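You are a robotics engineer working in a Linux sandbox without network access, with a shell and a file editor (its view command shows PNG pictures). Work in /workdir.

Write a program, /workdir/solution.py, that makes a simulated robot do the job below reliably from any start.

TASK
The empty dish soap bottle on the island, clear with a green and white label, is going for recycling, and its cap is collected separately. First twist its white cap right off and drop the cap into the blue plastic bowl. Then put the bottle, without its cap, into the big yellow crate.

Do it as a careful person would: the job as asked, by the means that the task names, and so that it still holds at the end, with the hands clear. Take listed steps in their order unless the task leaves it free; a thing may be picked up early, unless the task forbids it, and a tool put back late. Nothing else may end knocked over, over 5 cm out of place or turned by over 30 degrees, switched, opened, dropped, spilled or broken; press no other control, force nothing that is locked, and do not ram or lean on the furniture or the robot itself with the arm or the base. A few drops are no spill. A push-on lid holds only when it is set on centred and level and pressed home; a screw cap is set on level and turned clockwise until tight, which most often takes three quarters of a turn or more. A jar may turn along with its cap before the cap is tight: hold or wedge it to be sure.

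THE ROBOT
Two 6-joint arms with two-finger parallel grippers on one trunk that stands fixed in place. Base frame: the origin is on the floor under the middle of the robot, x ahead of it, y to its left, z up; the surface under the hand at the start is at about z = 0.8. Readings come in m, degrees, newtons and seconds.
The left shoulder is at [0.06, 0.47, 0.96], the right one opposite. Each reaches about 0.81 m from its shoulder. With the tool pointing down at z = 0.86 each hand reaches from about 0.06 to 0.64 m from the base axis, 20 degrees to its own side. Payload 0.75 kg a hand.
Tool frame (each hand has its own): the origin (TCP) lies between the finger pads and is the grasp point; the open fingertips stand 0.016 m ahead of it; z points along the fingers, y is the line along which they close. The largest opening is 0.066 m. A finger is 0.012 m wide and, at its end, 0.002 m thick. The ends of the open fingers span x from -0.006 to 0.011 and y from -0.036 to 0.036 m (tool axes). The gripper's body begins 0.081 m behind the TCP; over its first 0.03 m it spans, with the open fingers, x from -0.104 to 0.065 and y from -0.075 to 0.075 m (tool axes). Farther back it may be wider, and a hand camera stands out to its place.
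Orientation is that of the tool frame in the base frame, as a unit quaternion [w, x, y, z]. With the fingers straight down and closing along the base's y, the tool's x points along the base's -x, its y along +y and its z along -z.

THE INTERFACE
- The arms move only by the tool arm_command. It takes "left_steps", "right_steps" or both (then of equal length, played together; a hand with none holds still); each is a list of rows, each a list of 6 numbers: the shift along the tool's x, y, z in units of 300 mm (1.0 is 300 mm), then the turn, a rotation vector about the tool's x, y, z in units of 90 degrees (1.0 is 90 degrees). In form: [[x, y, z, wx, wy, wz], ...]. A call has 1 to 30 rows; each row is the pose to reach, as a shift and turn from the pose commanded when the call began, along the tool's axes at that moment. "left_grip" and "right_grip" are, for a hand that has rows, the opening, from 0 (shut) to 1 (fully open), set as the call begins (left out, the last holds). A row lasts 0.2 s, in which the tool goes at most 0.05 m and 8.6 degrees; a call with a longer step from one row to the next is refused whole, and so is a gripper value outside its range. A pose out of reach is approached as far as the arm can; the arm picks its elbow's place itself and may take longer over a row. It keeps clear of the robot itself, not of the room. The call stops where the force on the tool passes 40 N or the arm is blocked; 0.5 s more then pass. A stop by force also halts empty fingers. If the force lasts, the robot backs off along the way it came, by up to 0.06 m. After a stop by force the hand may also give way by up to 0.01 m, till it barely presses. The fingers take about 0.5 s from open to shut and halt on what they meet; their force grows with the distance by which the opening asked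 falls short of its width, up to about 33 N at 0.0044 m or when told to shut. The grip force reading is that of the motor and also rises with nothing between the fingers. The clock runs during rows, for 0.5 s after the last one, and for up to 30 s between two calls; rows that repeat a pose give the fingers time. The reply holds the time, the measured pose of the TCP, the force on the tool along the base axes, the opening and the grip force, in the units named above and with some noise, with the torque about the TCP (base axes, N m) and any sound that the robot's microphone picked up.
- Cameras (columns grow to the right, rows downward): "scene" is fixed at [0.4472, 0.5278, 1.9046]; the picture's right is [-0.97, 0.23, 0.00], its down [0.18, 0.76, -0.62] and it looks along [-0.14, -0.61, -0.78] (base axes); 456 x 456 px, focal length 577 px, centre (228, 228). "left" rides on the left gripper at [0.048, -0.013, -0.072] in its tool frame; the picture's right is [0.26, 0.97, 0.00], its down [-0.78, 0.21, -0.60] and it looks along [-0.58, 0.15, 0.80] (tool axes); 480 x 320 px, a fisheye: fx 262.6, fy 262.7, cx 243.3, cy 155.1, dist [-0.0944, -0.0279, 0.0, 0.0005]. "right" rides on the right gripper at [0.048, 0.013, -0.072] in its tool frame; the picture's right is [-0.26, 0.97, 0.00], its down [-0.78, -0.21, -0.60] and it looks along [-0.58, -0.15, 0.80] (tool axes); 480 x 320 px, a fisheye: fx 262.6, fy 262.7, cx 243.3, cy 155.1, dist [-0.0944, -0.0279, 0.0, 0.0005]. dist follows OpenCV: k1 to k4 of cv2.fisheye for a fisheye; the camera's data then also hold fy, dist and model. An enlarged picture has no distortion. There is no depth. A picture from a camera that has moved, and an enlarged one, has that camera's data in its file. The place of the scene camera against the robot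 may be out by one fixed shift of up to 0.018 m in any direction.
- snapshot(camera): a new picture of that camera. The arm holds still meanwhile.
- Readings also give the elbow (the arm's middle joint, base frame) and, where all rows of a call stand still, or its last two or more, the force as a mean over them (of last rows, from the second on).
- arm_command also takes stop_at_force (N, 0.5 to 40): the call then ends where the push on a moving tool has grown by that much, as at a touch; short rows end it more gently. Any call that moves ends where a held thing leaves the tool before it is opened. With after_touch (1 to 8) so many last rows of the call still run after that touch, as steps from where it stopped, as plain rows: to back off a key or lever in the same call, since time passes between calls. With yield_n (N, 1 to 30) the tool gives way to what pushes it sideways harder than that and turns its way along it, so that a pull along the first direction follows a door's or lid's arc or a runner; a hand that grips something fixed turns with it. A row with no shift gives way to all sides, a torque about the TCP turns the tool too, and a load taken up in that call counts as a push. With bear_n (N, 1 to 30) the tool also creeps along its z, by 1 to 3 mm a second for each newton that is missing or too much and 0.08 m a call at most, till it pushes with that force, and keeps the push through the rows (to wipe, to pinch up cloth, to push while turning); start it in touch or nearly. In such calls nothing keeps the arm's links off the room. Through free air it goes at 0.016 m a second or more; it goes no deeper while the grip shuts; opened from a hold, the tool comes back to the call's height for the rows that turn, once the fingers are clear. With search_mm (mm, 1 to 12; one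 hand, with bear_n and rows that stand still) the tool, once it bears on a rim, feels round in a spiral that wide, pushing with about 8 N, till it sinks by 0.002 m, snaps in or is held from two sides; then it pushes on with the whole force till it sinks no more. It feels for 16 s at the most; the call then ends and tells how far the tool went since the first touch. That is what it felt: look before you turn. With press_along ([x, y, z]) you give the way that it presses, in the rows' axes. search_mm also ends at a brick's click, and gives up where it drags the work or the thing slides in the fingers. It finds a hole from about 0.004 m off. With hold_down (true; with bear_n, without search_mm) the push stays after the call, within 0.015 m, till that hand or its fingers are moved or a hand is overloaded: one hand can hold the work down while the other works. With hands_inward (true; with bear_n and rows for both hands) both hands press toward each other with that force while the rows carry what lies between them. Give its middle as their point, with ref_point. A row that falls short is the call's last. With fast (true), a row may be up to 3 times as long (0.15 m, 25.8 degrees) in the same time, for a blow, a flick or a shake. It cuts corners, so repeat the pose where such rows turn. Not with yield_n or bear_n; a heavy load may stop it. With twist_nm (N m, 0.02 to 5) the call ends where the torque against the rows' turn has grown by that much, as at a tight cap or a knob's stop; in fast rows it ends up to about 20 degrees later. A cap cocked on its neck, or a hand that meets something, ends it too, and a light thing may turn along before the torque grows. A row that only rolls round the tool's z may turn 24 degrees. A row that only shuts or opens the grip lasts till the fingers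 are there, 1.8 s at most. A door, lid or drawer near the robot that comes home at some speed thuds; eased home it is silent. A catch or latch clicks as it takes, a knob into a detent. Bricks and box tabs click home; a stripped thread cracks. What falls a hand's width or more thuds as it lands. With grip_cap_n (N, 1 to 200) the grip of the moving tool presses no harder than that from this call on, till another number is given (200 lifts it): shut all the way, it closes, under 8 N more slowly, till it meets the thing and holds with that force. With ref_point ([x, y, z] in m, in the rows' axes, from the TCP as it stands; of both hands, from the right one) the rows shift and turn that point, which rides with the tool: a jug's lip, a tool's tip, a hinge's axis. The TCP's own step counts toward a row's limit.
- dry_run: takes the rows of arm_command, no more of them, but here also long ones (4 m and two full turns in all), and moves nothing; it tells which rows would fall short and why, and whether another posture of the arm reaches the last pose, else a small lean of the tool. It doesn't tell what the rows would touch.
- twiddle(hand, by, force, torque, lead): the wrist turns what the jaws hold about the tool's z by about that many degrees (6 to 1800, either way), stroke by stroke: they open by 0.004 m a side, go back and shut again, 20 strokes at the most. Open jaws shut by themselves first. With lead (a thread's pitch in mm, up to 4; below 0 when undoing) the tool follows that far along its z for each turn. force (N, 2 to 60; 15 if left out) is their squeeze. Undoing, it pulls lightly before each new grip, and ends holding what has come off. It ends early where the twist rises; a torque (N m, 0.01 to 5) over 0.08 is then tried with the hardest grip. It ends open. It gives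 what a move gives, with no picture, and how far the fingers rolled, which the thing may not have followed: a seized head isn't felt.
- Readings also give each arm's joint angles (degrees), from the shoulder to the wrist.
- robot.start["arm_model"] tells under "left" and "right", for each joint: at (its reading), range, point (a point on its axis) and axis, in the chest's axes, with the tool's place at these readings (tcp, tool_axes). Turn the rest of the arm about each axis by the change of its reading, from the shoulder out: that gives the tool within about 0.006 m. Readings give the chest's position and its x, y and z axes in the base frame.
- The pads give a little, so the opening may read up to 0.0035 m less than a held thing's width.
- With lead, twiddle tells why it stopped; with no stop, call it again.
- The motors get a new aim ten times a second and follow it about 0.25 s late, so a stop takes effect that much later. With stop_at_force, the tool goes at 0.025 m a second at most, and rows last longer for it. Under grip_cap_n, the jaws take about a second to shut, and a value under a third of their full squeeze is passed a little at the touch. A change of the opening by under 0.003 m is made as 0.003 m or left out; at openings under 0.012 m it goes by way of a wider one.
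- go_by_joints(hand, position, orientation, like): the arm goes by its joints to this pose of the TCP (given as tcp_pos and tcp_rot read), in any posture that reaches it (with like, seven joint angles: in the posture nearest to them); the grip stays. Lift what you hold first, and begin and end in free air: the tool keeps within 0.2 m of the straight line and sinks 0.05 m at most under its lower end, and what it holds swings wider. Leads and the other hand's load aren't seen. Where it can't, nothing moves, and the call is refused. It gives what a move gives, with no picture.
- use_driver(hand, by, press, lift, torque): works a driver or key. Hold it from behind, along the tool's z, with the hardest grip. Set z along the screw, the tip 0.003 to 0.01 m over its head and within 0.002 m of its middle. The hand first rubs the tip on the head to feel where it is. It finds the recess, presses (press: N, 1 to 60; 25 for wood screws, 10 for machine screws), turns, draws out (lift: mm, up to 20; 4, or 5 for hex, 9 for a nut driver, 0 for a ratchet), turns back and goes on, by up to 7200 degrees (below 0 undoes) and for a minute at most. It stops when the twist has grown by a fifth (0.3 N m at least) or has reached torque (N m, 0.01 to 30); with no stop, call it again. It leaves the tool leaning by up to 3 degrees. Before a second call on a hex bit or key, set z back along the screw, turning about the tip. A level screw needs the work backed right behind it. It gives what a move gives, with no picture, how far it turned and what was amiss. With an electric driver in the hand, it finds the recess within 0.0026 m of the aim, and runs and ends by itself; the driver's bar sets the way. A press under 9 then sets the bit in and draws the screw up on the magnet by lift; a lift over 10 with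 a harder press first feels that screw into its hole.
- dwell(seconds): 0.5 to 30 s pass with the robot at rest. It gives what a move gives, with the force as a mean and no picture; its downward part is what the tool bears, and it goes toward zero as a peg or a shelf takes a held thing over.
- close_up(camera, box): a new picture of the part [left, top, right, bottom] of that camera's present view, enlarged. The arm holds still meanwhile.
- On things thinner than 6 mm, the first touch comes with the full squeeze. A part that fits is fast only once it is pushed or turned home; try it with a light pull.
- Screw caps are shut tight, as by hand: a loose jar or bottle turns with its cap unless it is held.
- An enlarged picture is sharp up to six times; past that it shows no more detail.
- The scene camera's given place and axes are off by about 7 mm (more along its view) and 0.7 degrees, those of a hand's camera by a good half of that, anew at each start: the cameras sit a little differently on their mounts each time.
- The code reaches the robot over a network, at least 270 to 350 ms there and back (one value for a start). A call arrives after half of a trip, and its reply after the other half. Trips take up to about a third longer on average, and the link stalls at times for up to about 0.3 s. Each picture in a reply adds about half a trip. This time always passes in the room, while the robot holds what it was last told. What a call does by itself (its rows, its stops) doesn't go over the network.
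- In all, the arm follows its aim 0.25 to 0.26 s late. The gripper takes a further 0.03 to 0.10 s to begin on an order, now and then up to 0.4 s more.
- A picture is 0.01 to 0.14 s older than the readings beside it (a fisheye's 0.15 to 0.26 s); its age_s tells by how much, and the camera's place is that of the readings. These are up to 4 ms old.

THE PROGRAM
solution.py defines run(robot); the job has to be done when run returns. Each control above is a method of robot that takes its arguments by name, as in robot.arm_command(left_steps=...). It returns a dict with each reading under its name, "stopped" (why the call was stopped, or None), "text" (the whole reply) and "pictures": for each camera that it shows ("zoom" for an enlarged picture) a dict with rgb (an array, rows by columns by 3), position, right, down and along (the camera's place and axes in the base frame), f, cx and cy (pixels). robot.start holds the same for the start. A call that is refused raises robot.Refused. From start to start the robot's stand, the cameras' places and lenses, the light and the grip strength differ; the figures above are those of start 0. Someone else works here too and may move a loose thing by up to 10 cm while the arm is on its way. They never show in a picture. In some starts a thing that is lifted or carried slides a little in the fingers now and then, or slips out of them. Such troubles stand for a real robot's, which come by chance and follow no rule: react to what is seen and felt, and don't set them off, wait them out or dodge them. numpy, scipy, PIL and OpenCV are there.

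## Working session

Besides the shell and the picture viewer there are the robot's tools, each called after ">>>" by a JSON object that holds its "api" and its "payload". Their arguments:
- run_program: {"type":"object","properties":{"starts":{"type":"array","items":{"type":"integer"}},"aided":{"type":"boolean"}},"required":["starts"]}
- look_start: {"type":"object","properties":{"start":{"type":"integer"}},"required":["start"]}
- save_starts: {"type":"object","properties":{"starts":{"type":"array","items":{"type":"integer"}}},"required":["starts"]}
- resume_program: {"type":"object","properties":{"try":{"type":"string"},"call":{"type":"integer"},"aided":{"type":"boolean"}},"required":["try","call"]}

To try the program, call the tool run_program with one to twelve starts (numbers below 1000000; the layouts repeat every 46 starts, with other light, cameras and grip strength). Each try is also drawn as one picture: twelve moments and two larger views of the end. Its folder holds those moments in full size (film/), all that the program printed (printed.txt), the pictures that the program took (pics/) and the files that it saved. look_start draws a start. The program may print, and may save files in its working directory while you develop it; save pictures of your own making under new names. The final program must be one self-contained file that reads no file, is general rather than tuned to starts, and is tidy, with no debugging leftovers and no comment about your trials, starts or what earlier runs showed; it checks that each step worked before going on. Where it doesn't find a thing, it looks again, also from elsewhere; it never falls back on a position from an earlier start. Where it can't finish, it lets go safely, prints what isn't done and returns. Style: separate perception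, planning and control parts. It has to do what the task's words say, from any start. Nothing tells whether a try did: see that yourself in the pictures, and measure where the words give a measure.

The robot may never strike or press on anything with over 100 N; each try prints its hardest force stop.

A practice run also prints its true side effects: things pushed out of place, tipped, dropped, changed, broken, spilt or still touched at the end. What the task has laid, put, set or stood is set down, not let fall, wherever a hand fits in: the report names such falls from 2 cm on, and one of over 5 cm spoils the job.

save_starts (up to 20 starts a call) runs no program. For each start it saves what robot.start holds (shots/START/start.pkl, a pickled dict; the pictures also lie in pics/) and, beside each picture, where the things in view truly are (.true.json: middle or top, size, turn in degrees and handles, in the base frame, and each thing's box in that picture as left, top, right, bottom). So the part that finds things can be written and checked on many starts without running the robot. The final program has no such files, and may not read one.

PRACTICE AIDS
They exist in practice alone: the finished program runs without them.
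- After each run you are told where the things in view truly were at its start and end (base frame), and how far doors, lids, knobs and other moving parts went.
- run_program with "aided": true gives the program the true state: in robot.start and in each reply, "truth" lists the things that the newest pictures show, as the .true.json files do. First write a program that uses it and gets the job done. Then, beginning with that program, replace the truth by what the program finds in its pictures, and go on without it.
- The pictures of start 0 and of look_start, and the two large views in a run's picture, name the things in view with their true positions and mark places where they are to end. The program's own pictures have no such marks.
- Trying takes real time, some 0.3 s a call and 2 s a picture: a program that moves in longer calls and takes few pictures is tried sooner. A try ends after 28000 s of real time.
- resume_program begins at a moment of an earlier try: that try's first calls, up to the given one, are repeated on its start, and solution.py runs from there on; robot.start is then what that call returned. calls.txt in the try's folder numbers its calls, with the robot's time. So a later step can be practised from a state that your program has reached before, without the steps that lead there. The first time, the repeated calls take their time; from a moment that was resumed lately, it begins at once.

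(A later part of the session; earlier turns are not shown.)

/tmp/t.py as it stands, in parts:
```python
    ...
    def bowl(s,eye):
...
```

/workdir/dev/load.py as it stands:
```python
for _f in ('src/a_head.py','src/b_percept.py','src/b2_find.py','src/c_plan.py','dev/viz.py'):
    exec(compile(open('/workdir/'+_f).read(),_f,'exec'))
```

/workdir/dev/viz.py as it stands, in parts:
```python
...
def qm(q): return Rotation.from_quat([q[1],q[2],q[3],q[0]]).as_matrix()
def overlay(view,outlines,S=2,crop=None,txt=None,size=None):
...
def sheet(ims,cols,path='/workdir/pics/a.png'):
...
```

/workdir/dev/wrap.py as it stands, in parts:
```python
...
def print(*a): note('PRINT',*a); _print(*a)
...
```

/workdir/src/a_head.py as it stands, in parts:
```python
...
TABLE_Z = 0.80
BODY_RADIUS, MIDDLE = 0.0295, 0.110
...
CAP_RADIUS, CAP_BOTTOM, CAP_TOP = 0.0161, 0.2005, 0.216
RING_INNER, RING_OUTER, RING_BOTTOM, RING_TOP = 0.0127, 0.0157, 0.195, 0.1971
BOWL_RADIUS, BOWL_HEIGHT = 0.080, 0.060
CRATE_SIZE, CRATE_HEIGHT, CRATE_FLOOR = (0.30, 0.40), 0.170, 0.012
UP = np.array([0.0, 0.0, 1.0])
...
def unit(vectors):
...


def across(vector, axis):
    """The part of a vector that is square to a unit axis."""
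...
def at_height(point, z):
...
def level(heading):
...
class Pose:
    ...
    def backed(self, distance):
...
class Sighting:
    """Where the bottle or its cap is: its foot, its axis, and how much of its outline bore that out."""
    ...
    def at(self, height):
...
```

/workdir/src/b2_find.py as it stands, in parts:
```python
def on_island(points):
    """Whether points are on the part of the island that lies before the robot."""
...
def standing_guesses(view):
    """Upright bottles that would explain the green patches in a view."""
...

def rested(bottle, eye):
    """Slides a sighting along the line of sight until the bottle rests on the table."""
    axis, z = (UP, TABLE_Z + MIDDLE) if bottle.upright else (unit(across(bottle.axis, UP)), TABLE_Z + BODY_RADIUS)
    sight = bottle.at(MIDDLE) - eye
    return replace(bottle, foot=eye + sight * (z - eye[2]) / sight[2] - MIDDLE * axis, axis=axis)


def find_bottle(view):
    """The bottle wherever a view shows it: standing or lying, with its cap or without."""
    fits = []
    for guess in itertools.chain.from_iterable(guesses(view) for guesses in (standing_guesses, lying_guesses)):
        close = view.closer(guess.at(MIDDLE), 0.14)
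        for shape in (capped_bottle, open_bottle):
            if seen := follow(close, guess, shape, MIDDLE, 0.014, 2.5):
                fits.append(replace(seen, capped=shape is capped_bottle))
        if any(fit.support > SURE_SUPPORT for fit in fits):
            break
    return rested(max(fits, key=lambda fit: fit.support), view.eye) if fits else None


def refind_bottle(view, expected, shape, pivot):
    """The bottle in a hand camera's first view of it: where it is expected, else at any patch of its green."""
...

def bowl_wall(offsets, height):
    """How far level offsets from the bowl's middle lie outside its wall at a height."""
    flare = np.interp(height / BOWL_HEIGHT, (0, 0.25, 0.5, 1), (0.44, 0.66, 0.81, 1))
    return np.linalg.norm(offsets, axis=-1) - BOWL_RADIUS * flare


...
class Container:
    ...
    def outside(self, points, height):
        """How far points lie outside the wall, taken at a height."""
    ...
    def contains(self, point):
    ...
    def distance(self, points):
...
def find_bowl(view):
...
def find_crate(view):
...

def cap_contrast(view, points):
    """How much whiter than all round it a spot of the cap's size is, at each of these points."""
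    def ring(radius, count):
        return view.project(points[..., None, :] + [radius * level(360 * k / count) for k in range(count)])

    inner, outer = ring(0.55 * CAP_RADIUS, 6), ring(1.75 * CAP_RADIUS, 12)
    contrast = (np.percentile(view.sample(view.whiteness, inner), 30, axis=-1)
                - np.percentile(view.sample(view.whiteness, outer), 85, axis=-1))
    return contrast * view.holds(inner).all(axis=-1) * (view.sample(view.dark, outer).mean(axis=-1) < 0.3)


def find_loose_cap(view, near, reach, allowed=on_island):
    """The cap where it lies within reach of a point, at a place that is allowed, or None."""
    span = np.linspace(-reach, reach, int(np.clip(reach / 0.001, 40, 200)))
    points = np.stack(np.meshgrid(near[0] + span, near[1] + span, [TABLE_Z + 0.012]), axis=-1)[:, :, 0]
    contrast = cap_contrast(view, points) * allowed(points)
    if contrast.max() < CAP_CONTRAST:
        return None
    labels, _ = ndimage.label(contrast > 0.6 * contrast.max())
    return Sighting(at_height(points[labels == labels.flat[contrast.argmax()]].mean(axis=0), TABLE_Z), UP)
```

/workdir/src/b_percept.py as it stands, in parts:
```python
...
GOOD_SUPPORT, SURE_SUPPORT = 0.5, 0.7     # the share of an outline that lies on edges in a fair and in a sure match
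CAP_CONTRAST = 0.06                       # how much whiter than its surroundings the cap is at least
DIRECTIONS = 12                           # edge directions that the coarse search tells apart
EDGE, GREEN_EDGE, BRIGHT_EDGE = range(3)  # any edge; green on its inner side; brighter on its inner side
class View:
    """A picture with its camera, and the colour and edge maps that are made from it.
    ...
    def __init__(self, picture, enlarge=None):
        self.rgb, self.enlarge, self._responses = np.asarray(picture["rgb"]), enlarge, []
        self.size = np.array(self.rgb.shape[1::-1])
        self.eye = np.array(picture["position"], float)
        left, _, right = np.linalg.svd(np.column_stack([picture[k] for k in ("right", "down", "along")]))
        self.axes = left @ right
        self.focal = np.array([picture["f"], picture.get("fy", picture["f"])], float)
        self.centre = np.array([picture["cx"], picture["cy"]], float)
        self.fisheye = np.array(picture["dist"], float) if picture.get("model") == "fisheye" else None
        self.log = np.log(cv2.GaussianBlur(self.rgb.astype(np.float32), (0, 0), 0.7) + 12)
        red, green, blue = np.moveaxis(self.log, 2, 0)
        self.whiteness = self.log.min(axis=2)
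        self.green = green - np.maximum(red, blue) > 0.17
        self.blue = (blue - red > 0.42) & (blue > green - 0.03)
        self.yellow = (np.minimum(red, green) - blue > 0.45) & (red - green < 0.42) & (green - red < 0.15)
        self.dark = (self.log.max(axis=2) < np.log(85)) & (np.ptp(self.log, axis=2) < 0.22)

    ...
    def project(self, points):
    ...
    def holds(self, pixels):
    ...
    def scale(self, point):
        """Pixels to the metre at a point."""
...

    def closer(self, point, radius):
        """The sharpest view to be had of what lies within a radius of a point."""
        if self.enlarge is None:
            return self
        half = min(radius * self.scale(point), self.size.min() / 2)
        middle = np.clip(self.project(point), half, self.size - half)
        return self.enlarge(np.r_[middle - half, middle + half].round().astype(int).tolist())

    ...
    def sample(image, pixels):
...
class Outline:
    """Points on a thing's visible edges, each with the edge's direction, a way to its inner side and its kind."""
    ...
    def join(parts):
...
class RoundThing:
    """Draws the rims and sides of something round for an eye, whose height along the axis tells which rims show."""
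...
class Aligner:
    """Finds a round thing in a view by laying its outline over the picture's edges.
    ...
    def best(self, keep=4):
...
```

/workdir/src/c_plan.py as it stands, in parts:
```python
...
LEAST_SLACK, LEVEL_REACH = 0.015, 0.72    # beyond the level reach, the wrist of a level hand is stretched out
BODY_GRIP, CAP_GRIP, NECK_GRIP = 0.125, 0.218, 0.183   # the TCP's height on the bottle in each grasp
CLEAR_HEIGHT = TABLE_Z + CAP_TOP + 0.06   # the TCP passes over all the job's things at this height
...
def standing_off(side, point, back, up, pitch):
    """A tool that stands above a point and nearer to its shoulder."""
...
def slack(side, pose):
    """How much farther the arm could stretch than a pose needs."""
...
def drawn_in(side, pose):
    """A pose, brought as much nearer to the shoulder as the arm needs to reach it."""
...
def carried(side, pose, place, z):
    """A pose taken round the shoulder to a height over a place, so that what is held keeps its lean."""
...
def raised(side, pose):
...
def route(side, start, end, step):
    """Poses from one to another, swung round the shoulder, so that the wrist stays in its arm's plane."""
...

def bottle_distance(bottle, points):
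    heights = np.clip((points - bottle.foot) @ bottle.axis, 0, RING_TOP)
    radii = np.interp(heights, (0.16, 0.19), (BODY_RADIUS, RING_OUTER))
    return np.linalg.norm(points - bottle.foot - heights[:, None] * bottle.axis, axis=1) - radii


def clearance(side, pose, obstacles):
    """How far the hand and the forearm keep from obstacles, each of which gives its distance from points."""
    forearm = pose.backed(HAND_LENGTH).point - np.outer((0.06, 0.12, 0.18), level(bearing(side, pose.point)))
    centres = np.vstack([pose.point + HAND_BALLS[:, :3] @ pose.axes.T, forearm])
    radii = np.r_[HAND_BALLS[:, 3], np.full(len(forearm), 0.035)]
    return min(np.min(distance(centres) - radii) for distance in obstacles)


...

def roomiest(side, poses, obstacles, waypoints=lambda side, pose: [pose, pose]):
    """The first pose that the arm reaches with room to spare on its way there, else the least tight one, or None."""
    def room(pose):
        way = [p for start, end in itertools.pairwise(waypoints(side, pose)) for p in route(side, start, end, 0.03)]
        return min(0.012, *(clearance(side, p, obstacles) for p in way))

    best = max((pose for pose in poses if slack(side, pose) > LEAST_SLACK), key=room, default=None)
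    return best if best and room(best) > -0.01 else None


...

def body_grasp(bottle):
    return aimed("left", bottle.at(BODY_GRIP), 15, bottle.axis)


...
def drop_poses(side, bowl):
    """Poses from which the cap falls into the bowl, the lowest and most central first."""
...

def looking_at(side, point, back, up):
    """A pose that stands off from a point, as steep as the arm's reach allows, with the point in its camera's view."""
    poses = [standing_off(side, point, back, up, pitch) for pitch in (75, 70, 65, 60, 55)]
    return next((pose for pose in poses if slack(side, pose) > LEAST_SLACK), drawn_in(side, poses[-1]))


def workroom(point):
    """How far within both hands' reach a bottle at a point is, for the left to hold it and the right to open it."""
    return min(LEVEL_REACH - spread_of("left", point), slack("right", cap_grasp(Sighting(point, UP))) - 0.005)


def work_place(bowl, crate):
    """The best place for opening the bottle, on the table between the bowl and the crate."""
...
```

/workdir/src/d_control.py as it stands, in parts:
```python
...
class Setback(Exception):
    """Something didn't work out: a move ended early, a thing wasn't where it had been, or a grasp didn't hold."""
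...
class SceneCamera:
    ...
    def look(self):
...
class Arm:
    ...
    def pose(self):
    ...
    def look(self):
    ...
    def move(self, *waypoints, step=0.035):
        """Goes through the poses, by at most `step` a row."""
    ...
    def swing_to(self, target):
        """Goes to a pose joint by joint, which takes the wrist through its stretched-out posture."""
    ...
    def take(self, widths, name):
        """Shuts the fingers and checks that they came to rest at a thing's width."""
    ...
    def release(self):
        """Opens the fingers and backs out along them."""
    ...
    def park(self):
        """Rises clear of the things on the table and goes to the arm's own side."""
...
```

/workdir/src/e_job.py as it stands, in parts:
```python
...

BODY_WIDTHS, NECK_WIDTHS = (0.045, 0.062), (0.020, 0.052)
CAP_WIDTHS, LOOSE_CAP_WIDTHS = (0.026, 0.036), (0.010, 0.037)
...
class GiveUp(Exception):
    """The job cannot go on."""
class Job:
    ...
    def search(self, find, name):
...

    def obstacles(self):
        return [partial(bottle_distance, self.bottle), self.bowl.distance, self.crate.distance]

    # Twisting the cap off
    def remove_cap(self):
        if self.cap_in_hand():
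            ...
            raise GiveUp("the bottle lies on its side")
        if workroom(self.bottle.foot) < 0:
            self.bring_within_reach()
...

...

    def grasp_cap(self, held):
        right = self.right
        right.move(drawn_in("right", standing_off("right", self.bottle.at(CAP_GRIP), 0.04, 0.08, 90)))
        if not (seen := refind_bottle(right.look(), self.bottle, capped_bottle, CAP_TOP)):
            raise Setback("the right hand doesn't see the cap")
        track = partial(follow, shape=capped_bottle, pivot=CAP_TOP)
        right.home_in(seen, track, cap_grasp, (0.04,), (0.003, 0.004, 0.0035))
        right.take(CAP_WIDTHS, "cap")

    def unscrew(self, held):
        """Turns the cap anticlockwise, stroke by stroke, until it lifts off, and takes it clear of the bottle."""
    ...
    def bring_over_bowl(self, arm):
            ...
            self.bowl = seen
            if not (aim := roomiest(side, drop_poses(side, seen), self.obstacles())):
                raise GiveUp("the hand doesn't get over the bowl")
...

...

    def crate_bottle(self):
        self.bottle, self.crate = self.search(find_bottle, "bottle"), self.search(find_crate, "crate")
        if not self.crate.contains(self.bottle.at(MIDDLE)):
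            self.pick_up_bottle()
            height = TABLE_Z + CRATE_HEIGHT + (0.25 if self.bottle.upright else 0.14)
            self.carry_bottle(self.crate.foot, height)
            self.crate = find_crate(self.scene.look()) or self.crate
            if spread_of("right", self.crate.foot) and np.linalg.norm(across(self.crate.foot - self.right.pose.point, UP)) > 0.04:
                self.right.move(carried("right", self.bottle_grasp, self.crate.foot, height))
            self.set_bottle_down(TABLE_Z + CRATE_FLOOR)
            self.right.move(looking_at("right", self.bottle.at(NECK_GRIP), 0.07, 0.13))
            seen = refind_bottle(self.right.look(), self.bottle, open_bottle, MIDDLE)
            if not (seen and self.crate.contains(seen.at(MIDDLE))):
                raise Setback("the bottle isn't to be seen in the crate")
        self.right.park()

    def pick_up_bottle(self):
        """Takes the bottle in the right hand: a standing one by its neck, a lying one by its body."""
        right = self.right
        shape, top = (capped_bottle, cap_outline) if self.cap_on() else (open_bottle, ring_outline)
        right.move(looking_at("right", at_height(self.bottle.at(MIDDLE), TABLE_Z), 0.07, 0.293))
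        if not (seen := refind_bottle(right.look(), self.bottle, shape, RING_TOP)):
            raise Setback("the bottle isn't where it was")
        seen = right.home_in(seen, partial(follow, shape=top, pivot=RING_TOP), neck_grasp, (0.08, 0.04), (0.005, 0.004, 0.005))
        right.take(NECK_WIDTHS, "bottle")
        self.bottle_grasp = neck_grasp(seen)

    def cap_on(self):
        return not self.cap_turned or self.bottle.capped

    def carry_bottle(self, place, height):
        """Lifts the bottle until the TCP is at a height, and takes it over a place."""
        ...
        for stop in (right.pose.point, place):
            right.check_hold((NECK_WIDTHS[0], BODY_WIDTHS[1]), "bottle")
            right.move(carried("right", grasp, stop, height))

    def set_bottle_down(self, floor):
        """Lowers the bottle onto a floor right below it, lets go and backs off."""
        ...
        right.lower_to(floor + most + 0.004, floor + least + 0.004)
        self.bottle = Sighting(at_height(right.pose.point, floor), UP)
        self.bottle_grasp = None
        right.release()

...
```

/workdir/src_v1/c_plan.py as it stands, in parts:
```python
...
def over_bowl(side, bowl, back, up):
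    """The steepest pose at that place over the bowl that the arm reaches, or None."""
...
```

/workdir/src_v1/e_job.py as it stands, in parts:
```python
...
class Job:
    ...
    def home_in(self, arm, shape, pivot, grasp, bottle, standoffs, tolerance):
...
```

```bash
cd /workdir && python3 - <<'EOF'
p='/workdir/src/e_job.py'; s=open(p).read()
a=s.index("        if workroom(self.bottle.foot) < 0:"); b=s.index("    def grasp_cap(self, held):")
s=s[:a]+'''        seen = self.face_bottle()
        if workroom(self.bottle.foot) < 0:
            self.bring_within_reach()
            seen = self.face_bottle()
        held = self.hold_bottle(seen)
        self.grasp_cap()
        self.unscrew(held)
        self.left.release()
        self.left.park()

    def face_bottle(self):
        """Brings the left hand before the bottle and returns the bottle as that hand sees it."""
        foot = self.bottle.foot
        self.left.move(standing_off("left", foot, 0.22, 0.33, 65), standing_off("left", foot, 0.18, 0.23, 48))
        return self.resight_bottle(self.left, capped_bottle, BODY_GRIP)

    def bring_within_reach(self):
        """Stands the bottle where both hands reach it."""
        self.left.park()
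        self.pick_up_bottle(capped_bottle, cap_outline)
        self.carry_bottle(work_place(self.bowl, self.crate), self.bottle_grasp.point[2] + 0.04)
        self.set_bottle_down(TABLE_Z)
        self.right.park()

    def hold_bottle(self, seen):
        """Takes the bottle's body in the left hand and returns the bottle as that hand sees it."""
        left, track = self.left, partial(follow, shape=capped_bottle, pivot=BODY_GRIP)
        left.swing_to(body_grasp(seen).backed(0.12))
        if not (seen := track(left.look(), seen, spread=0.008, lean=2.5)):
            raise Setback("the bottle isn't where it was")
        seen = left.home_in(seen, track, body_grasp, (0.075, 0.04), (0.008, 0.003, 0.005))
        left.take(BODY_WIDTHS, "bottle")
        self.bottle = rested(seen)
        return seen

'''+s[b:]
s=s.replace('''    def grasp_cap(self, held):
        right = self.right
        right.move(drawn_in("right", standing_off("right", self.bottle.at(CAP_GRIP), 0.04, 0.08, 90)))
        if not (seen := refind_bottle(right.look(), self.bottle, capped_bottle, CAP_TOP)):
            raise Setback("the right hand doesn't see the cap")
        track = partial(follow, shape=capped_bottle, pivot=CAP_TOP)
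''','''    def grasp_cap(self):
        right, track = self.right, partial(follow, shape=capped_bottle, pivot=CAP_TOP)
        right.move(drawn_in("right", standing_off("right", self.bottle.at(CAP_GRIP), 0.04, 0.08, 90)))
        seen = self.resight_bottle(right, capped_bottle, CAP_TOP)
''')
s=s.replace('''    def obstacles(self):
        return [partial(bottle_distance, self.bottle), self.bowl.distance, self.crate.distance]
''','''    def resight_bottle(self, arm, shape, pivot):
        """The bottle as a hand's camera shows it from near."""
        if not (seen := refind_bottle(arm.look(), self.bottle, shape, pivot)):
            raise Setback(f"the {arm.side} hand doesn't see the bottle where it should be")
        self.bottle = rested(seen)
        return seen
''')
s=s.replace('''roomiest(side, drop_poses(side, seen), self.obstacles())''','''roomiest(side, drop_poses(side, seen), [partial(bottle_distance, self.bottle)])''')
a=s.index("    def crate_bottle(self):"); b=s.index("    def carry_bottle(")
s=s[:a]+'''    def crate_bottle(self):
        right = self.right
        self.bottle, self.crate = self.search(find_bottle, "bottle"), self.search(find_crate, "crate")
        if not self.crate.contains(self.bottle.at(MIDDLE)):
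            self.pick_up_bottle(open_bottle, ring_outline)
            height = TABLE_Z + CRATE_HEIGHT + (0.25 if self.bottle.upright else 0.14)
            self.carry_bottle(self.crate.foot, height)
            seen = find_crate(self.scene.look())
            if seen and np.linalg.norm(seen.foot - self.crate.foot) > 0.04:
                self.crate = seen
                right.move(carried("right", self.bottle_grasp, seen.foot, height))
            self.set_bottle_down(TABLE_Z + CRATE_FLOOR)
            right.move(raised("right", right.pose), over_bottle(self.bottle))
            self.resight_bottle(right, open_bottle, MIDDLE)
            if not self.crate.contains(self.bottle.at(MIDDLE)):
                raise Setback("the bottle isn't in the crate")
        right.park()

    def pick_up_bottle(self, shape, top):
        """Takes the bottle in the right hand: a standing one by its neck, a lying one by its body."""
        right = self.right
        right.move(over_bottle(self.bottle))
        if self.bottle.upright:
            seen, grasp = self.resight_bottle(right, shape, RING_TOP), neck_grasp
            seen = right.home_in(seen, partial(follow, shape=top, pivot=RING_TOP), grasp, (0.08, 0.04), (0.005, 0.004, 0.005))
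            right.take(NECK_WIDTHS, "bottle")
        else:
            raise GiveUp("todo")
        self.bottle, self.bottle_grasp = seen, grasp(seen)

'''+s[b:]
s=s.replace('''        self.bottle = Sighting(at_height(right.pose.point, floor), UP)
        self.bottle_grasp = None
''','''        self.bottle, self.bottle_grasp = rested(moved_with(self.bottle, self.bottle_grasp, right.pose)), None
''')
s=s.replace("(NECK_WIDTHS[0], BODY_WIDTHS[1])","BOTTLE_WIDTHS").replace("BODY_WIDTHS, NECK_WIDTHS = (0.045, 0.062), (0.020, 0.052)","BODY_WIDTHS, NECK_WIDTHS, BOTTLE_WIDTHS = (0.045, 0.062), (0.020, 0.052), (0.018, 0.062)")
open(p,'w').write(s)

p='/workdir/src/b2_find.py'; s=open(p).read()
a=s.index("def rested("); b=s.index("def find_bottle(")
s=s[:a]+'''def rested(bottle, sight=UP):
    """A sighting of the bottle, slid along the line of sight until it stands or lies on the table."""
    axis, z = (UP, TABLE_Z + MIDDLE) if bottle.upright else (unit(across(bottle.axis, UP)), TABLE_Z + BODY_RADIUS)
    middle = bottle.at(MIDDLE)
    return replace(bottle, foot=middle + sight * (z - middle[2]) / sight[2] - MIDDLE * axis, axis=axis)


'''+s[b:]
s=s.replace('''    return rested(max(fits, key=lambda fit: fit.support), view.eye) if fits else None
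''','''    best = max(fits, key=lambda fit: fit.support, default=None)
    return best and rested(best, best.at(MIDDLE) - view.eye)
''')
open(p,'w').write(s)

p='/workdir/src/c_plan.py'; s=open(p).read()
s=s.replace('''def body_grasp(bottle):''','''def moved_with(thing, before, after):
    """Where a held thing is when the tool has gone from one pose to another."""
    turn = after.axes @ before.axes.T
    return replace(thing, foot=after.point + turn @ (thing.foot - before.point), axis=turn @ thing.axis)


def body_grasp(bottle):''')
s=s.replace('''def workroom(point):''','''def over_bottle(bottle):
    """A clear pose from which the right hand's camera sees the bottle."""
    back, pitch = (0.07, 75) if bottle.upright else (0.06, 90)
    return drawn_in("right", standing_off("right", at_height(bottle.at(MIDDLE), CLEAR_HEIGHT), back, 0.02, pitch))


def workroom(point):''')
open(p,'w').write(s)
EOF
./build.sh
cat > dev/ev4.py <<'EOF'
# capped/open decision and cap-in-bowl on logged pictures
exec(open('/workdir/dev/load.py').read())
for d in sorted(glob.glob('/workdir/runs/01[34]*')):
    try: s,L=pickle.load(open(d+'/log.pkl','rb'))
    except Exception: continue
    C=[e for e in L if e[0]!='fit']; out=[]
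    for i,(n,k,o) in enumerate(C):
        if n=='close_up' and C[i-1][0]=='snapshot':
            z=View(o['pictures']['zoom']); v=View(C[i-1][2]['pictures']['scene'])
            g=standing_guesses(v)
            g=[x for x in g if z.holds(z.project(x.at(.1)))][:1]
            if g:
                f=[Aligner(z,sh,g[0],MIDDLE,.014,2.5).best().support for sh in (capped_bottle,open_bottle)]
                out.append(f"{i}:{f[0]:.2f}/{f[1]:.2f}")
        if n=='snapshot' and k['camera']=='right':
            v=View(o['pictures']['right'])
            if v.blue.mean()>0.04 and v.eye[1]>-0.1 and i>36 and i<58:
                w=find_bowl(v)
                if w:
                    span=np.linspace(-.08,.08,80); pts=np.stack(np.meshgrid(w.foot[0]+span,w.foot[1]+span,[.812]),axis=-1)[:,:,0]
                    out.append(f"b{i}={np.max(cap_contrast(v,pts)*w.contains(pts)):.2f}")
    print(d.split('/')[-1],*out)
EOF
time python3 dev/ev4.py
```

```text
013_start1 1:0.23/0.19 b48=0.01 b51=0.06 b54=1.02 57:0.20/0.20
013_start3 1:0.91/0.68 b43=0.13 b46=0.16
013_start4 1:0.95/0.71 b51=0.05 b54=0.11 b57=1.17 60:0.90/0.89
013_start5 1:0.92/0.65
013_start6 1:0.88/0.72 b51=0.13 b54=0.02 b57=1.13 60:0.62/0.89
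013_start7 1:0.92/0.67
014_start10 1:0.97/0.71 b43=0.06 b46=0.16 b50=1.08 53:0.76/0.96
014_start11 1:0.88/0.73 b43=-0.00 b46=0.07 b50=1.13 53:0.66/0.92
014_start12 1:0.91/0.71 b44=0.02 b47=0.08 b51=0.60 54:0.67/0.92
014_start13 1:0.93/0.67 b47=0.03 b50=0.09 b54=1.00 57:0.71/0.90
014_start14 1:0.92/0.74 b43=-0.00 b46=0.13 b50=0.42 53:0.55/0.87
014_start15 1:0.88/0.67 b46=0.13 b49=0.25 b53=1.07 56:0.60/0.87
014_start16 1:0.88/0.76 b43=0.04 b46=0.09 b50=1.03 53:0.66/0.88
014_start17 1:0.92/0.67 b45=0.16 b48=0.06 b51=1.12 54:0.72/0.92
014_start5 1:0.92/0.65
014_start7 1:0.92/0.67 b43=0.10 b46=0.05 b50=1.20 53:0.43/0.41 b56=1.17
014_start8 1:0.89/0.65 b43=0.13 b46=0.07 b50=1.13 53:0.64/0.88
014_start9 1:0.87/0.70 b42=0.18 b45=0.02 b49=0.22 52:0.59/0.85
real	0m47.087s
user	0m44.145s
sys	0m0.646s
```

```bash
cd /workdir && python3 - <<'EOF'
exec(open('/workdir/dev/load.py').read())
ims=[]
for d,i in (('014_start9',49),('014_start14',50),('014_start12',51),('014_start15',49),('014_start9',42),('013_start4',60)):
    s,L=pickle.load(open(f'runs/{d}/log.pkl','rb')); C=[e for e in L if e[0]!='fit']
    p=list(C[i][2]['pictures'].values())[0]; v=View(p)
    if 'dist' in p:
        w=find_bowl(v); span=np.linspace(-.08,.08,80); pts=np.stack(np.meshgrid(w.foot[0]+span,w.foot[1]+span,[.812]),axis=-1)[:,:,0]
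        c=cap_contrast(v,pts)*w.contains(pts); q=pts.reshape(-1,3)[c.argmax()]
        ims.append(overlay(v,[np.array([q+r*level(a) for r in (.0088,.028) for a in range(0,360,30)])],S=1,txt=f'{d} {i} {c.max():.2f}'))
    else:
        g=standing_guesses(View(C[i-1][2]['pictures']['scene']))[0]
        O=[]
        for sh in (capped_bottle,open_bottle):
            b=Aligner(v,sh,g,MIDDLE,.014,2.5).best(); O.append(Outline.join(sh(RoundThing(b,v.eye,1))))
        ims.append(overlay(v,O,S=1,size=(320,320)))
sheet(ims,3)
EOF
```

```text
(no output)
```

View /workdir/pics/a.png

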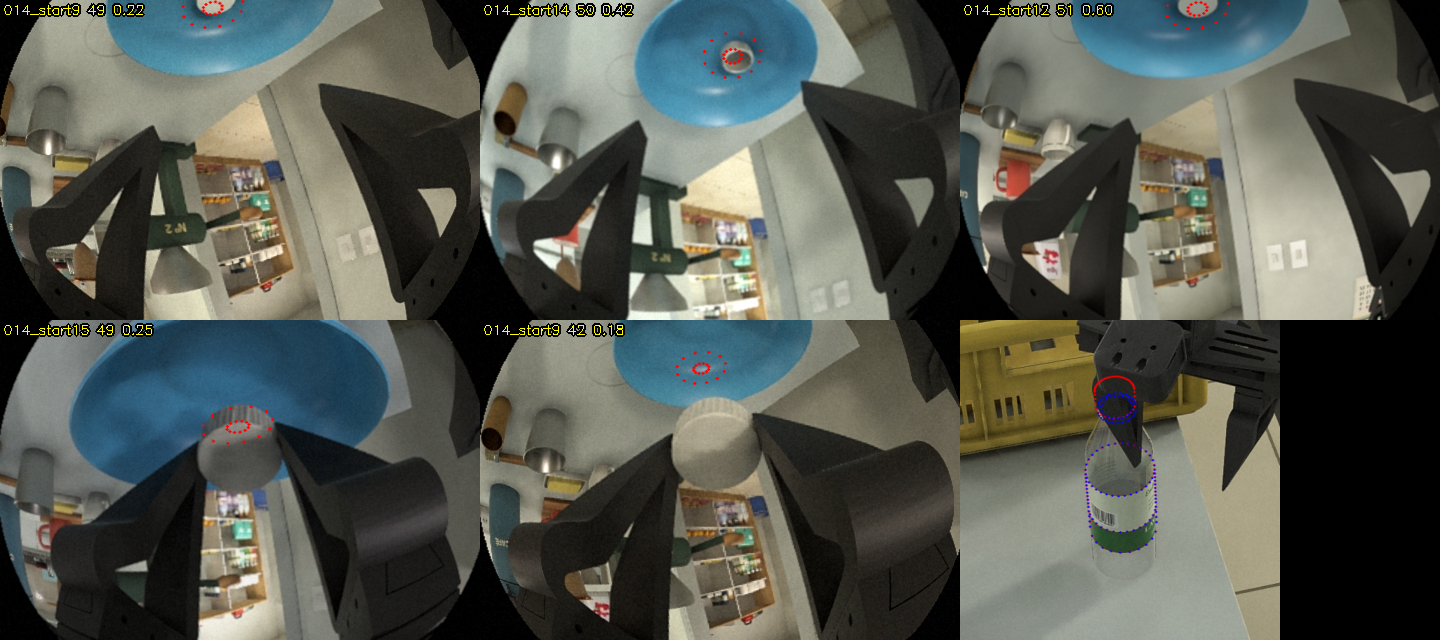

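```bash
cd /workdir && python3 - <<'EOF'
p='/workdir/src/b2_find.py'; s=open(p).read()
a=s.index("def cap_contrast(")
s=s[:a]+'''def cap_contrast(view, points):
    """How much a pale spot of the cap's size stands out from an even ground round it, at each of these points."""
    def colours(radii, count):
        pixels = view.project(points[..., None, :] + [r * CAP_RADIUS * level(360 * k / count)
                                                      for r in radii for k in range(count)])
        return np.stack([view.sample(view.log[..., c], pixels) for c in range(3)], axis=-1), pixels

    (spot, inner), (ring, outer) = colours((0.4, 0.8), 6), colours((2.0,), 12)
    ground = np.median(ring, axis=-2, keepdims=True)
    contrast = (np.percentile(np.abs(spot - ground).max(axis=-1), 35, axis=-1)
                - 1.5 * np.percentile(np.abs(ring - ground).max(axis=-1), 70, axis=-1))
    pale = np.ptp(spot.mean(axis=-2), axis=-1) < 0.3
    bright = np.percentile(spot.min(axis=-1), 85, axis=-1) > ground.min(axis=-1)[..., 0] - 0.1
    free = view.holds(inner).all(axis=-1) & (view.sample(view.dark, outer).mean(axis=-1) < 0.3)
    return contrast * (pale & bright & free)


def find_loose_cap(view, near, reach, allowed=on_island, least=CAP_ON_TABLE):
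    """The cap where it lies within reach of a point, at a place that is allowed, or None."""
    span = np.linspace(-reach, reach, int(np.clip(reach / 0.001, 40, 200)))
    points = np.stack(np.meshgrid(near[0] + span, near[1] + span, [TABLE_Z + 0.010]), axis=-1)[:, :, 0]
    contrast = cap_contrast(view, points) * allowed(points)
    if contrast.max() < least:
        return None
    labels, _ = ndimage.label(contrast > 0.5 * contrast.max())
    return Sighting(at_height(points[labels == labels.flat[contrast.argmax()]].mean(axis=0), TABLE_Z), UP)


def find_cap_in_bowl(view):
    bowl = find_bowl(view)
    return bowl and find_loose_cap(view.closer(bowl.foot, 0.12), bowl.foot, BOWL_RADIUS,
                                   lambda points: bowl.outside(points, BOWL_HEIGHT / 2) < 0, CAP_IN_BOWL)


'''
open(p,'w').write(s)
p='/workdir/src/b_percept.py'; s=open(p).read()
s=s.replace('''CAP_CONTRAST = 0.06                       # how much whiter than its surroundings the cap is at least
''','''CAP_ON_TABLE, CAP_IN_BOWL = 0.04, 0.3     # the least contrast of the loose cap against either ground
''').replace("        self.whiteness = self.log.min(axis=2)\n","")
s=s.replace('''    def closer(self, point, radius):''','''    def hide(self, point, radius):
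        """Counts what lies behind a ball as hidden, like what lies behind the dark fingers."""
        columns, rows = np.meshgrid(*(np.arange(n) + 0.5 for n in self.size))
        u, v = self.project(point)
        self.dark |= np.hypot(columns - u, rows - v) < radius * self.scale(point)

    def closer(self, point, radius):''')
open(p,'w').write(s)
EOF
cat > dev/ev4.py <<'EOF'
exec(open('/workdir/dev/load.py').read())
for d in sorted(glob.glob('/workdir/runs/01[34]*')):
    try: s,L=pickle.load(open(d+'/log.pkl','rb'))
    except Exception: continue
    C=[e for e in L if e[0]!='fit']; out=[]
    for i,(n,k,o) in enumerate(C):
        if 'right_tcp_pos' in o: R=o
        if n=='snapshot' and k['camera']=='right':
            v=View(o['pictures']['right'])
            if v.blue.mean()>0.04 and v.eye[1]>-0.1 and i>36 and i<58:
                w0=find_bowl(v)
                if R['right_gripper_width']<.04: v.hide(np.array(R['right_tcp_pos'])+qm(R['right_tcp_rot'])[:,2]*.008,.022)
                w=find_bowl(v)
                if w:
                    span=np.linspace(-.08,.08,80); pts=np.stack(np.meshgrid(w.foot[0]+span,w.foot[1]+span,[.81]),axis=-1)[:,:,0]
                    out.append(f"b{i}={np.max(cap_contrast(v,pts)*(w.outside(pts,.03)<0)):.2f} {np.round(w0.foot[:2]*1000)}{np.round((w.foot-w0.foot)[:2]*1000)}")
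    print(d.split('/')[-1],*out)
EOF
python3 dev/ev4.py
```

```text
013_start1 b48=-0.00 [385.  69.][2. 2.] b51=-0.00 [390.  65.][0. 0.] b54=1.03 [388.  68.][0. 0.]
013_start3 b43=-0.00 [389. 155.][-0.  0.] b46=-0.00 [392. 157.][0. 0.]
013_start4 b51=-0.00 [391.  60.][3. 3.] b54=-0.00 [389.  64.][0. 0.] b57=1.08 [391.  62.][0. 0.]
013_start5
013_start6 b51=-0.00 [404. 172.][1. 1.] b54=-0.00 [395. 170.][0. 0.] b57=0.97 [404. 173.][0. 0.]
013_start7
014_start10 b43=-0.00 [390.  64.][3. 3.] b46=-0.00 [387.  68.][0. 0.] b50=1.11 [392.  66.][0. 0.]
014_start11 b43=-0.00 [376.  78.][7. 7.] b46=-0.00 [384.  99.][0. 0.] b50=1.12 [381.  84.][0. 0.]
014_start12 b44=-0.00 [387. 177.][0. 0.] b47=-0.00 [379. 162.][1. 2.] b51=0.58 [388. 176.][0. 0.]
014_start13 b47=-0.00 [383.  41.][2. 2.] b50=-0.00 [394.  48.][-0. -0.] b54=0.99 [385.  41.][0. 0.]
014_start14 b43=-0.00 [385.  78.][11. 19.] b46=0.00 [391. 104.][0. 0.] b50=0.42 [389.  94.][0. 0.]
014_start15 b46=-0.00 [392. 156.][2. 2.] b49=-0.00 [400. 160.][0. 0.] b53=0.96 [393. 158.][0. 0.]
014_start16 b43=-0.00 [392.  68.][1. 2.] b46=-0.00 [390.  71.][0. 0.] b50=1.10 [391.  68.][0. 0.]
014_start17 b45=-0.00 [394. 114.][2. 2.] b48=-0.00 [391. 116.][0. 0.] b51=1.09 [394. 116.][0. 0.]
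014_start5
014_start7 b43=-0.00 [383.  57.][2. 2.] b46=-0.00 [385.  59.][0. 0.] b50=1.22 [384.  60.][0. 0.] b56=1.22 [382.  61.][0. 0.]
014_start8 b43=-0.00 [383.  95.][3. 3.] b46=-0.00 [388. 107.][0. 0.] b50=1.16 [386.  98.][0. 0.]
014_start9 b42=-0.00 [406. 177.][1. 1.] b45=-0.00 [395. 163.][1. 3.] b49=0.03 [408. 175.][0. 0.]
```

```bash
cd /workdir && python3 - <<'EOF'
p='/workdir/src/c_plan.py'; s=open(p).read()
a=s.index("def bottle_distance("); b=s.index("def clearance(")
s=s[:a]+s[b:]
s=s.replace('''def roomiest(side, poses, obstacles, waypoints=lambda side, pose: [pose, pose]):
    """The first pose that the arm reaches with room to spare on its way there, else the least tight one, or None."""
    def room(pose):
        way = [p for start, end in itertools.pairwise(waypoints(side, pose)) for p in route(side, start, end, 0.03)]
''','''def roomiest(side, poses, obstacles, waypoints):
    """The first pose that the arm reaches with room to spare on its way there, else the least tight one, or None."""
    def room(pose):
        way = [p for start, end in itertools.pairwise(waypoints(pose)) for p in route(side, start, end, 0.03)]
''')
a=s.index("def looking_at("); b=s.index("def over_bottle(")
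s=s[:a]+'''def over_bowl(side, bowl, up=0.23):
    """A pose from which a hand's camera sees into the bowl, as steep as the arm's reach allows."""
    poses = [standing_off(side, bowl.foot, 0.12, up, pitch) for pitch in (75, 70, 65, 60)]
    return next((pose for pose in poses if slack(side, pose) > LEAST_SLACK), drawn_in(side, poses[-1]))


'''+s[b:]
open(p,'w').write(s)
p='/workdir/src/b2_find.py'; s=open(p).read()
s=s.replace('''def bowl_wall(''','''def bottle_distance(bottle, points):
    heights = np.clip((points - bottle.foot) @ bottle.axis, 0, RING_TOP)
    radii = np.interp(heights, (0.16, 0.19), (BODY_RADIUS, RING_OUTER))
    return np.linalg.norm(points - bottle.foot - heights[..., None] * bottle.axis, axis=-1) - radii


def bowl_wall(''')
s=s.replace('''def cap_contrast(''','''def in_plain_sight(view, points, obstacles):
    """Whether the lines of sight to points pass clear of obstacles, each of which gives its distance from points."""
    sight = (view.eye - points) / (view.eye[2] - points[..., 2:])
    return np.all([distance(points + rise * sight) > 0 for distance in obstacles for rise in np.arange(0, 0.22, 0.015)],
                  axis=0)


def cap_contrast(''')
open(p,'w').write(s)
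EOF
cat > dev/ev5.py <<'EOF'
exec(open('/workdir/dev/load.py').read())
from functools import partial
ims=[]
for n in range(0,60,2):
    s=pickle.load(open(f'shots/{n}/start.pkl','rb'))
    for cam in ('scene','right'):
        v=View(s['pictures'][cam])
        if cam=='scene':
            B=standing_guesses(v); B=[b for b in B if b.foot[0]<.45][0]; W=find_bowl(v); C=find_crate(v); ob=[partial(bottle_distance,B),W.distance,C.distance]
        span=np.linspace(-.4,.4,200); pts=np.stack(np.meshgrid(B.foot[0]+span,B.foot[1]+span,[.81]),axis=-1)[:,:,0]
        t=time.time(); c=cap_contrast(v,pts)*on_island(pts)*in_plain_sight(v,pts,ob)
        lab,k=ndimage.label(c>.04)
        print(n,cam[0],[(np.round(pts[lab==j].mean(0)[:2],2).tolist(),round(float(c[lab==j].max()),2)) for j in range(1,k+1)][:5],end=' ')
    print()
print(time.time()-t)
EOF
python3 dev/ev5.py
```

```text
0 s [([0.69, -0.43], 0.15), ([0.33, -0.21], 0.53), ([0.57, -0.2], 0.06), ([0.66, -0.19], 0.12), ([0.57, -0.18], 0.07)] 0 r [([0.66, -0.14], 0.05), ([0.67, -0.14], 0.04), ([0.66, -0.13], 0.09), ([0.65, -0.13], 0.07), ([0.67, -0.12], 0.05)] 
2 s [([0.65, -0.12], 0.21), ([0.66, -0.11], 0.2), ([0.66, -0.11], 0.08), ([0.54, 0.03], 0.12)] 2 r [([0.62, -0.21], 0.07), ([0.47, -0.19], 0.17), ([0.46, -0.18], 0.19), ([0.55, -0.13], 0.08), ([0.56, -0.13], 0.11)] 
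4 s [([0.57, -0.39], 0.11), ([0.58, -0.29], 0.07), ([0.59, -0.28], 0.05), ([0.66, -0.27], 0.06), ([0.67, -0.26], 0.15)] 4 r [([0.6, -0.27], 0.08), ([0.68, -0.23], 0.05), ([0.6, -0.23], 0.04), ([0.68, -0.23], 0.08), ([0.44, -0.2], 0.12)] 
6 s [([0.67, -0.36], 0.05), ([0.6, -0.16], 0.15), ([0.67, -0.17], 0.14), ([0.69, -0.17], 0.16), ([0.59, -0.14], 0.09)] 6 r [([0.61, -0.16], 0.04), ([0.6, -0.14], 0.14), ([0.61, -0.12], 0.08), ([0.6, -0.12], 0.09), ([0.61, -0.12], 0.07)] 
8 s [([0.7, -0.21], 0.06), ([0.69, -0.2], 0.06), ([0.69, -0.15], 0.06), ([0.69, -0.14], 0.22), ([0.69, -0.12], 0.06)] 8 r [([0.6, -0.21], 0.04), ([0.6, -0.2], 0.08), ([0.7, -0.19], 0.14), ([0.38, -0.13], 0.05), ([0.38, -0.13], 0.15)] 
10 s [([0.59, -0.24], 0.07), ([0.58, -0.24], 0.06), ([0.6, -0.2], 0.18), ([0.61, -0.2], 0.13), ([0.61, -0.17], 0.1)] 10 r [([0.63, -0.27], 0.12), ([0.62, -0.26], 0.08), ([0.62, -0.26], 0.06), ([0.63, -0.25], 0.09), ([0.63, -0.24], 0.06)] 
12 s [([0.23, -0.28], 0.31), ([0.7, -0.18], 0.08), ([0.61, -0.18], 0.04), ([0.68, -0.16], 0.13), ([0.68, -0.15], 0.07)] 12 r [([0.57, -0.13], 0.05), ([0.66, -0.13], 0.04), ([0.58, -0.12], 0.05), ([0.63, -0.12], 0.04), ([0.58, -0.11], 0.05)] 
14 s [([0.64, -0.26], 0.05), ([0.65, -0.25], 0.11), ([0.67, -0.25], 0.04), ([0.58, -0.23], 0.08), ([0.57, -0.22], 0.06)] 14 r [([0.67, -0.2], 0.19), ([0.66, -0.21], 0.07), ([0.38, -0.13], 0.13), ([0.41, -0.09], 0.04), ([0.45, 0.05], 0.05)] 
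16 s [([0.17, -0.39], 0.36), ([0.18, -0.38], 0.49), ([0.7, -0.38], 0.04), ([0.7, -0.37], 0.05), ([0.18, -0.36], 0.08)] 16 r [([0.62, -0.25], 0.12), ([0.62, -0.23], 0.09), ([0.45, -0.19], 0.1), ([0.4, -0.15], 0.16), ([0.41, -0.14], 0.06)] 
18 s [([0.69, -0.2], 0.08), ([0.68, -0.1], 0.19), ([0.59, -0.05], 0.1), ([0.62, -0.03], 0.25), ([0.62, -0.02], 0.05)] 18 r [([0.42, -0.25], 0.1), ([0.7, -0.24], 0.09)] 
20 s [([0.67, -0.21], 0.1)] 20 r [([0.67, -0.26], 0.04), ([0.59, -0.24], 0.05), ([0.66, -0.24], 0.04), ([0.58, -0.23], 0.04), ([0.66, -0.23], 0.04)] 
22 s [([0.57, -0.48], 0.1), ([0.22, -0.32], 0.29), ([0.67, -0.26], 0.1), ([0.28, -0.25], 0.08), ([0.66, -0.26], 0.15)] 22 r [] 
24 s [([0.63, -0.47], 0.04), ([0.63, -0.46], 0.05), ([0.17, -0.38], 0.36), ([0.18, -0.37], 0.26), ([0.63, -0.3], 0.06)] 24 r [([0.59, -0.24], 0.11), ([0.4, -0.22], 0.27), ([0.69, -0.21], 0.06), ([0.69, -0.21], 0.05), ([0.7, -0.2], 0.07)] 
26 s [([0.67, -0.26], 0.08), ([0.65, -0.26], 0.17), ([0.68, -0.24], 0.08), ([0.59, -0.22], 0.06), ([0.58, -0.22], 0.06)] 26 r [([0.64, -0.22], 0.04), ([0.67, -0.2], 0.22), ([0.66, -0.18], 0.1), ([0.58, -0.16], 0.14), ([0.59, -0.16], 0.14)] 
28 s [([0.7, -0.49], 0.07), ([0.65, -0.31], 0.07), ([0.66, -0.3], 0.1), ([0.63, -0.27], 0.14), ([0.62, -0.27], 0.05)] 28 r [([0.42, -0.11], 0.13)] 
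30 s [([0.65, -0.3], 0.16), ([0.65, -0.28], 0.14), ([0.66, -0.27], 0.14), ([0.68, -0.27], 0.15), ([0.59, -0.24], 0.13)] 30 r [([0.47, 0.04], 0.05)] 
32 s [([0.17, -0.38], 0.68), ([0.68, -0.28], 0.06), ([0.59, -0.27], 0.04), ([0.65, -0.27], 0.12), ([0.67, -0.27], 0.16)] 32 r [([0.6, -0.28], 0.07), ([0.66, -0.28], 0.06), ([0.6, -0.28], 0.04), ([0.6, -0.28], 0.08), ([0.6, -0.27], 0.05)] 
34 s [([0.6, -0.23], 0.13), ([0.56, -0.13], 0.11), ([0.28, -0.09], 0.06), ([0.28, 0.22], 0.07)] 34 r [([0.53, -0.2], 0.28), ([0.54, -0.19], 0.11), ([0.69, -0.19], 0.07), ([0.55, -0.18], 0.16), ([0.35, -0.12], 0.06)] 
36 s [([0.38, -0.31], 0.62), ([0.7, -0.29], 0.08), ([0.69, -0.29], 0.15), ([0.68, -0.26], 0.11), ([0.69, -0.26], 0.3)] 36 r [([0.45, -0.23], 0.1), ([0.58, -0.23], 0.06), ([0.45, -0.22], 0.11), ([0.58, -0.22], 0.07), ([0.69, -0.2], 0.12)] 
38 s [([0.19, -0.42], 0.35), ([0.2, -0.42], 0.06), ([0.66, -0.28], 0.19), ([0.66, -0.27], 0.24), ([0.7, -0.27], 0.05)] 38 r [([0.57, -0.24], 0.04), ([0.65, -0.24], 0.05), ([0.58, -0.23], 0.07), ([0.63, -0.23], 0.06), ([0.64, -0.22], 0.05)] 
40 s [([0.58, -0.49], 0.07), ([0.66, -0.27], 0.05), ([0.65, -0.26], 0.05), ([0.25, -0.26], 0.05), ([0.26, -0.26], 0.05)] 40 r [([0.64, -0.24], 0.08)] 
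42 s [([0.66, -0.46], 0.05), ([0.2, -0.29], 0.12), ([0.67, -0.24], 0.07), ([0.65, -0.23], 0.08), ([0.64, -0.22], 0.22)] 42 r [([0.62, -0.22], 0.07), ([0.68, -0.22], 0.05), ([0.69, -0.22], 0.12), ([0.62, -0.21], 0.04), ([0.7, -0.21], 0.05)] 
44 s [([0.21, -0.29], 0.51), ([0.65, -0.23], 0.04), ([0.65, -0.22], 0.14), ([0.69, -0.22], 0.09), ([0.69, -0.21], 0.07)] 44 r [([0.6, -0.2], 0.09), ([0.7, -0.17], 0.14), ([0.55, -0.11], 0.18), ([0.55, -0.1], 0.21), ([0.57, -0.1], 0.17)] 
46 s [([0.69, -0.18], 0.07), ([0.6, -0.17], 0.06), ([0.69, -0.16], 0.18), ([0.69, -0.15], 0.36), ([0.6, -0.14], 0.12)] 46 r [([0.67, -0.14], 0.05), ([0.58, -0.12], 0.12), ([0.7, -0.1], 0.11), ([0.68, -0.1], 0.07), ([0.68, -0.09], 0.07)] 
48 s [([0.6, -0.22], 0.05), ([0.31, -0.21], 0.05), ([0.33, -0.21], 0.05), ([0.61, -0.2], 0.22), ([0.5, 0.26], 0.08)] 48 r [] 
50 s [([0.69, -0.29], 0.05), ([0.67, -0.26], 0.13), ([0.68, -0.24], 0.24), ([0.67, -0.24], 0.08), ([0.58, -0.22], 0.16)] 50 r [([0.6, -0.24], 0.11), ([0.6, -0.23], 0.1), ([0.6, -0.23], 0.07), ([0.61, -0.22], 0.1), ([0.6, -0.22], 0.08)] 
52 s [([0.67, -0.13], 0.13), ([0.59, -0.09], 0.07), ([0.54, 0.03], 0.19), ([0.53, 0.04], 0.06), ([0.66, 0.18], 0.07)] 52 r [([0.6, -0.14], 0.06), ([0.6, -0.14], 0.05), ([0.43, -0.12], 0.32), ([0.6, -0.13], 0.06), ([0.7, -0.13], 0.06)] 
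54 s [([0.24, -0.35], 0.21), ([0.62, -0.26], 0.05), ([0.69, -0.24], 0.1), ([0.7, -0.18], 0.07), ([0.64, -0.16], 0.1)] 54 r [([0.59, -0.22], 0.07), ([0.69, -0.19], 0.05), ([0.69, -0.18], 0.08), ([0.48, -0.17], 0.28), ([0.47, -0.16], 0.31)] 
56 s [([0.35, -0.32], 0.63), ([0.67, -0.29], 0.11), ([0.66, -0.28], 0.05), ([0.66, -0.26], 0.36), ([0.58, -0.25], 0.08)] 56 r [([0.63, -0.26], 0.16), ([0.63, -0.24], 0.05), ([0.47, -0.18], 0.18), ([0.45, -0.18], 0.06), ([0.41, -0.16], 0.24)] 
58 s [([0.7, -0.41], 0.06), ([0.3, -0.2], 0.09), ([0.28, -0.18], 0.07), ([0.37, -0.15], 0.1), ([0.68, -0.14], 0.23)] 58 r [([0.63, -0.12], 0.06), ([0.7, -0.11], 0.08), ([0.68, -0.1], 0.05), ([0.67, -0.09], 0.07), ([0.68, -0.09], 0.14)] 
0.49222779273986816
```

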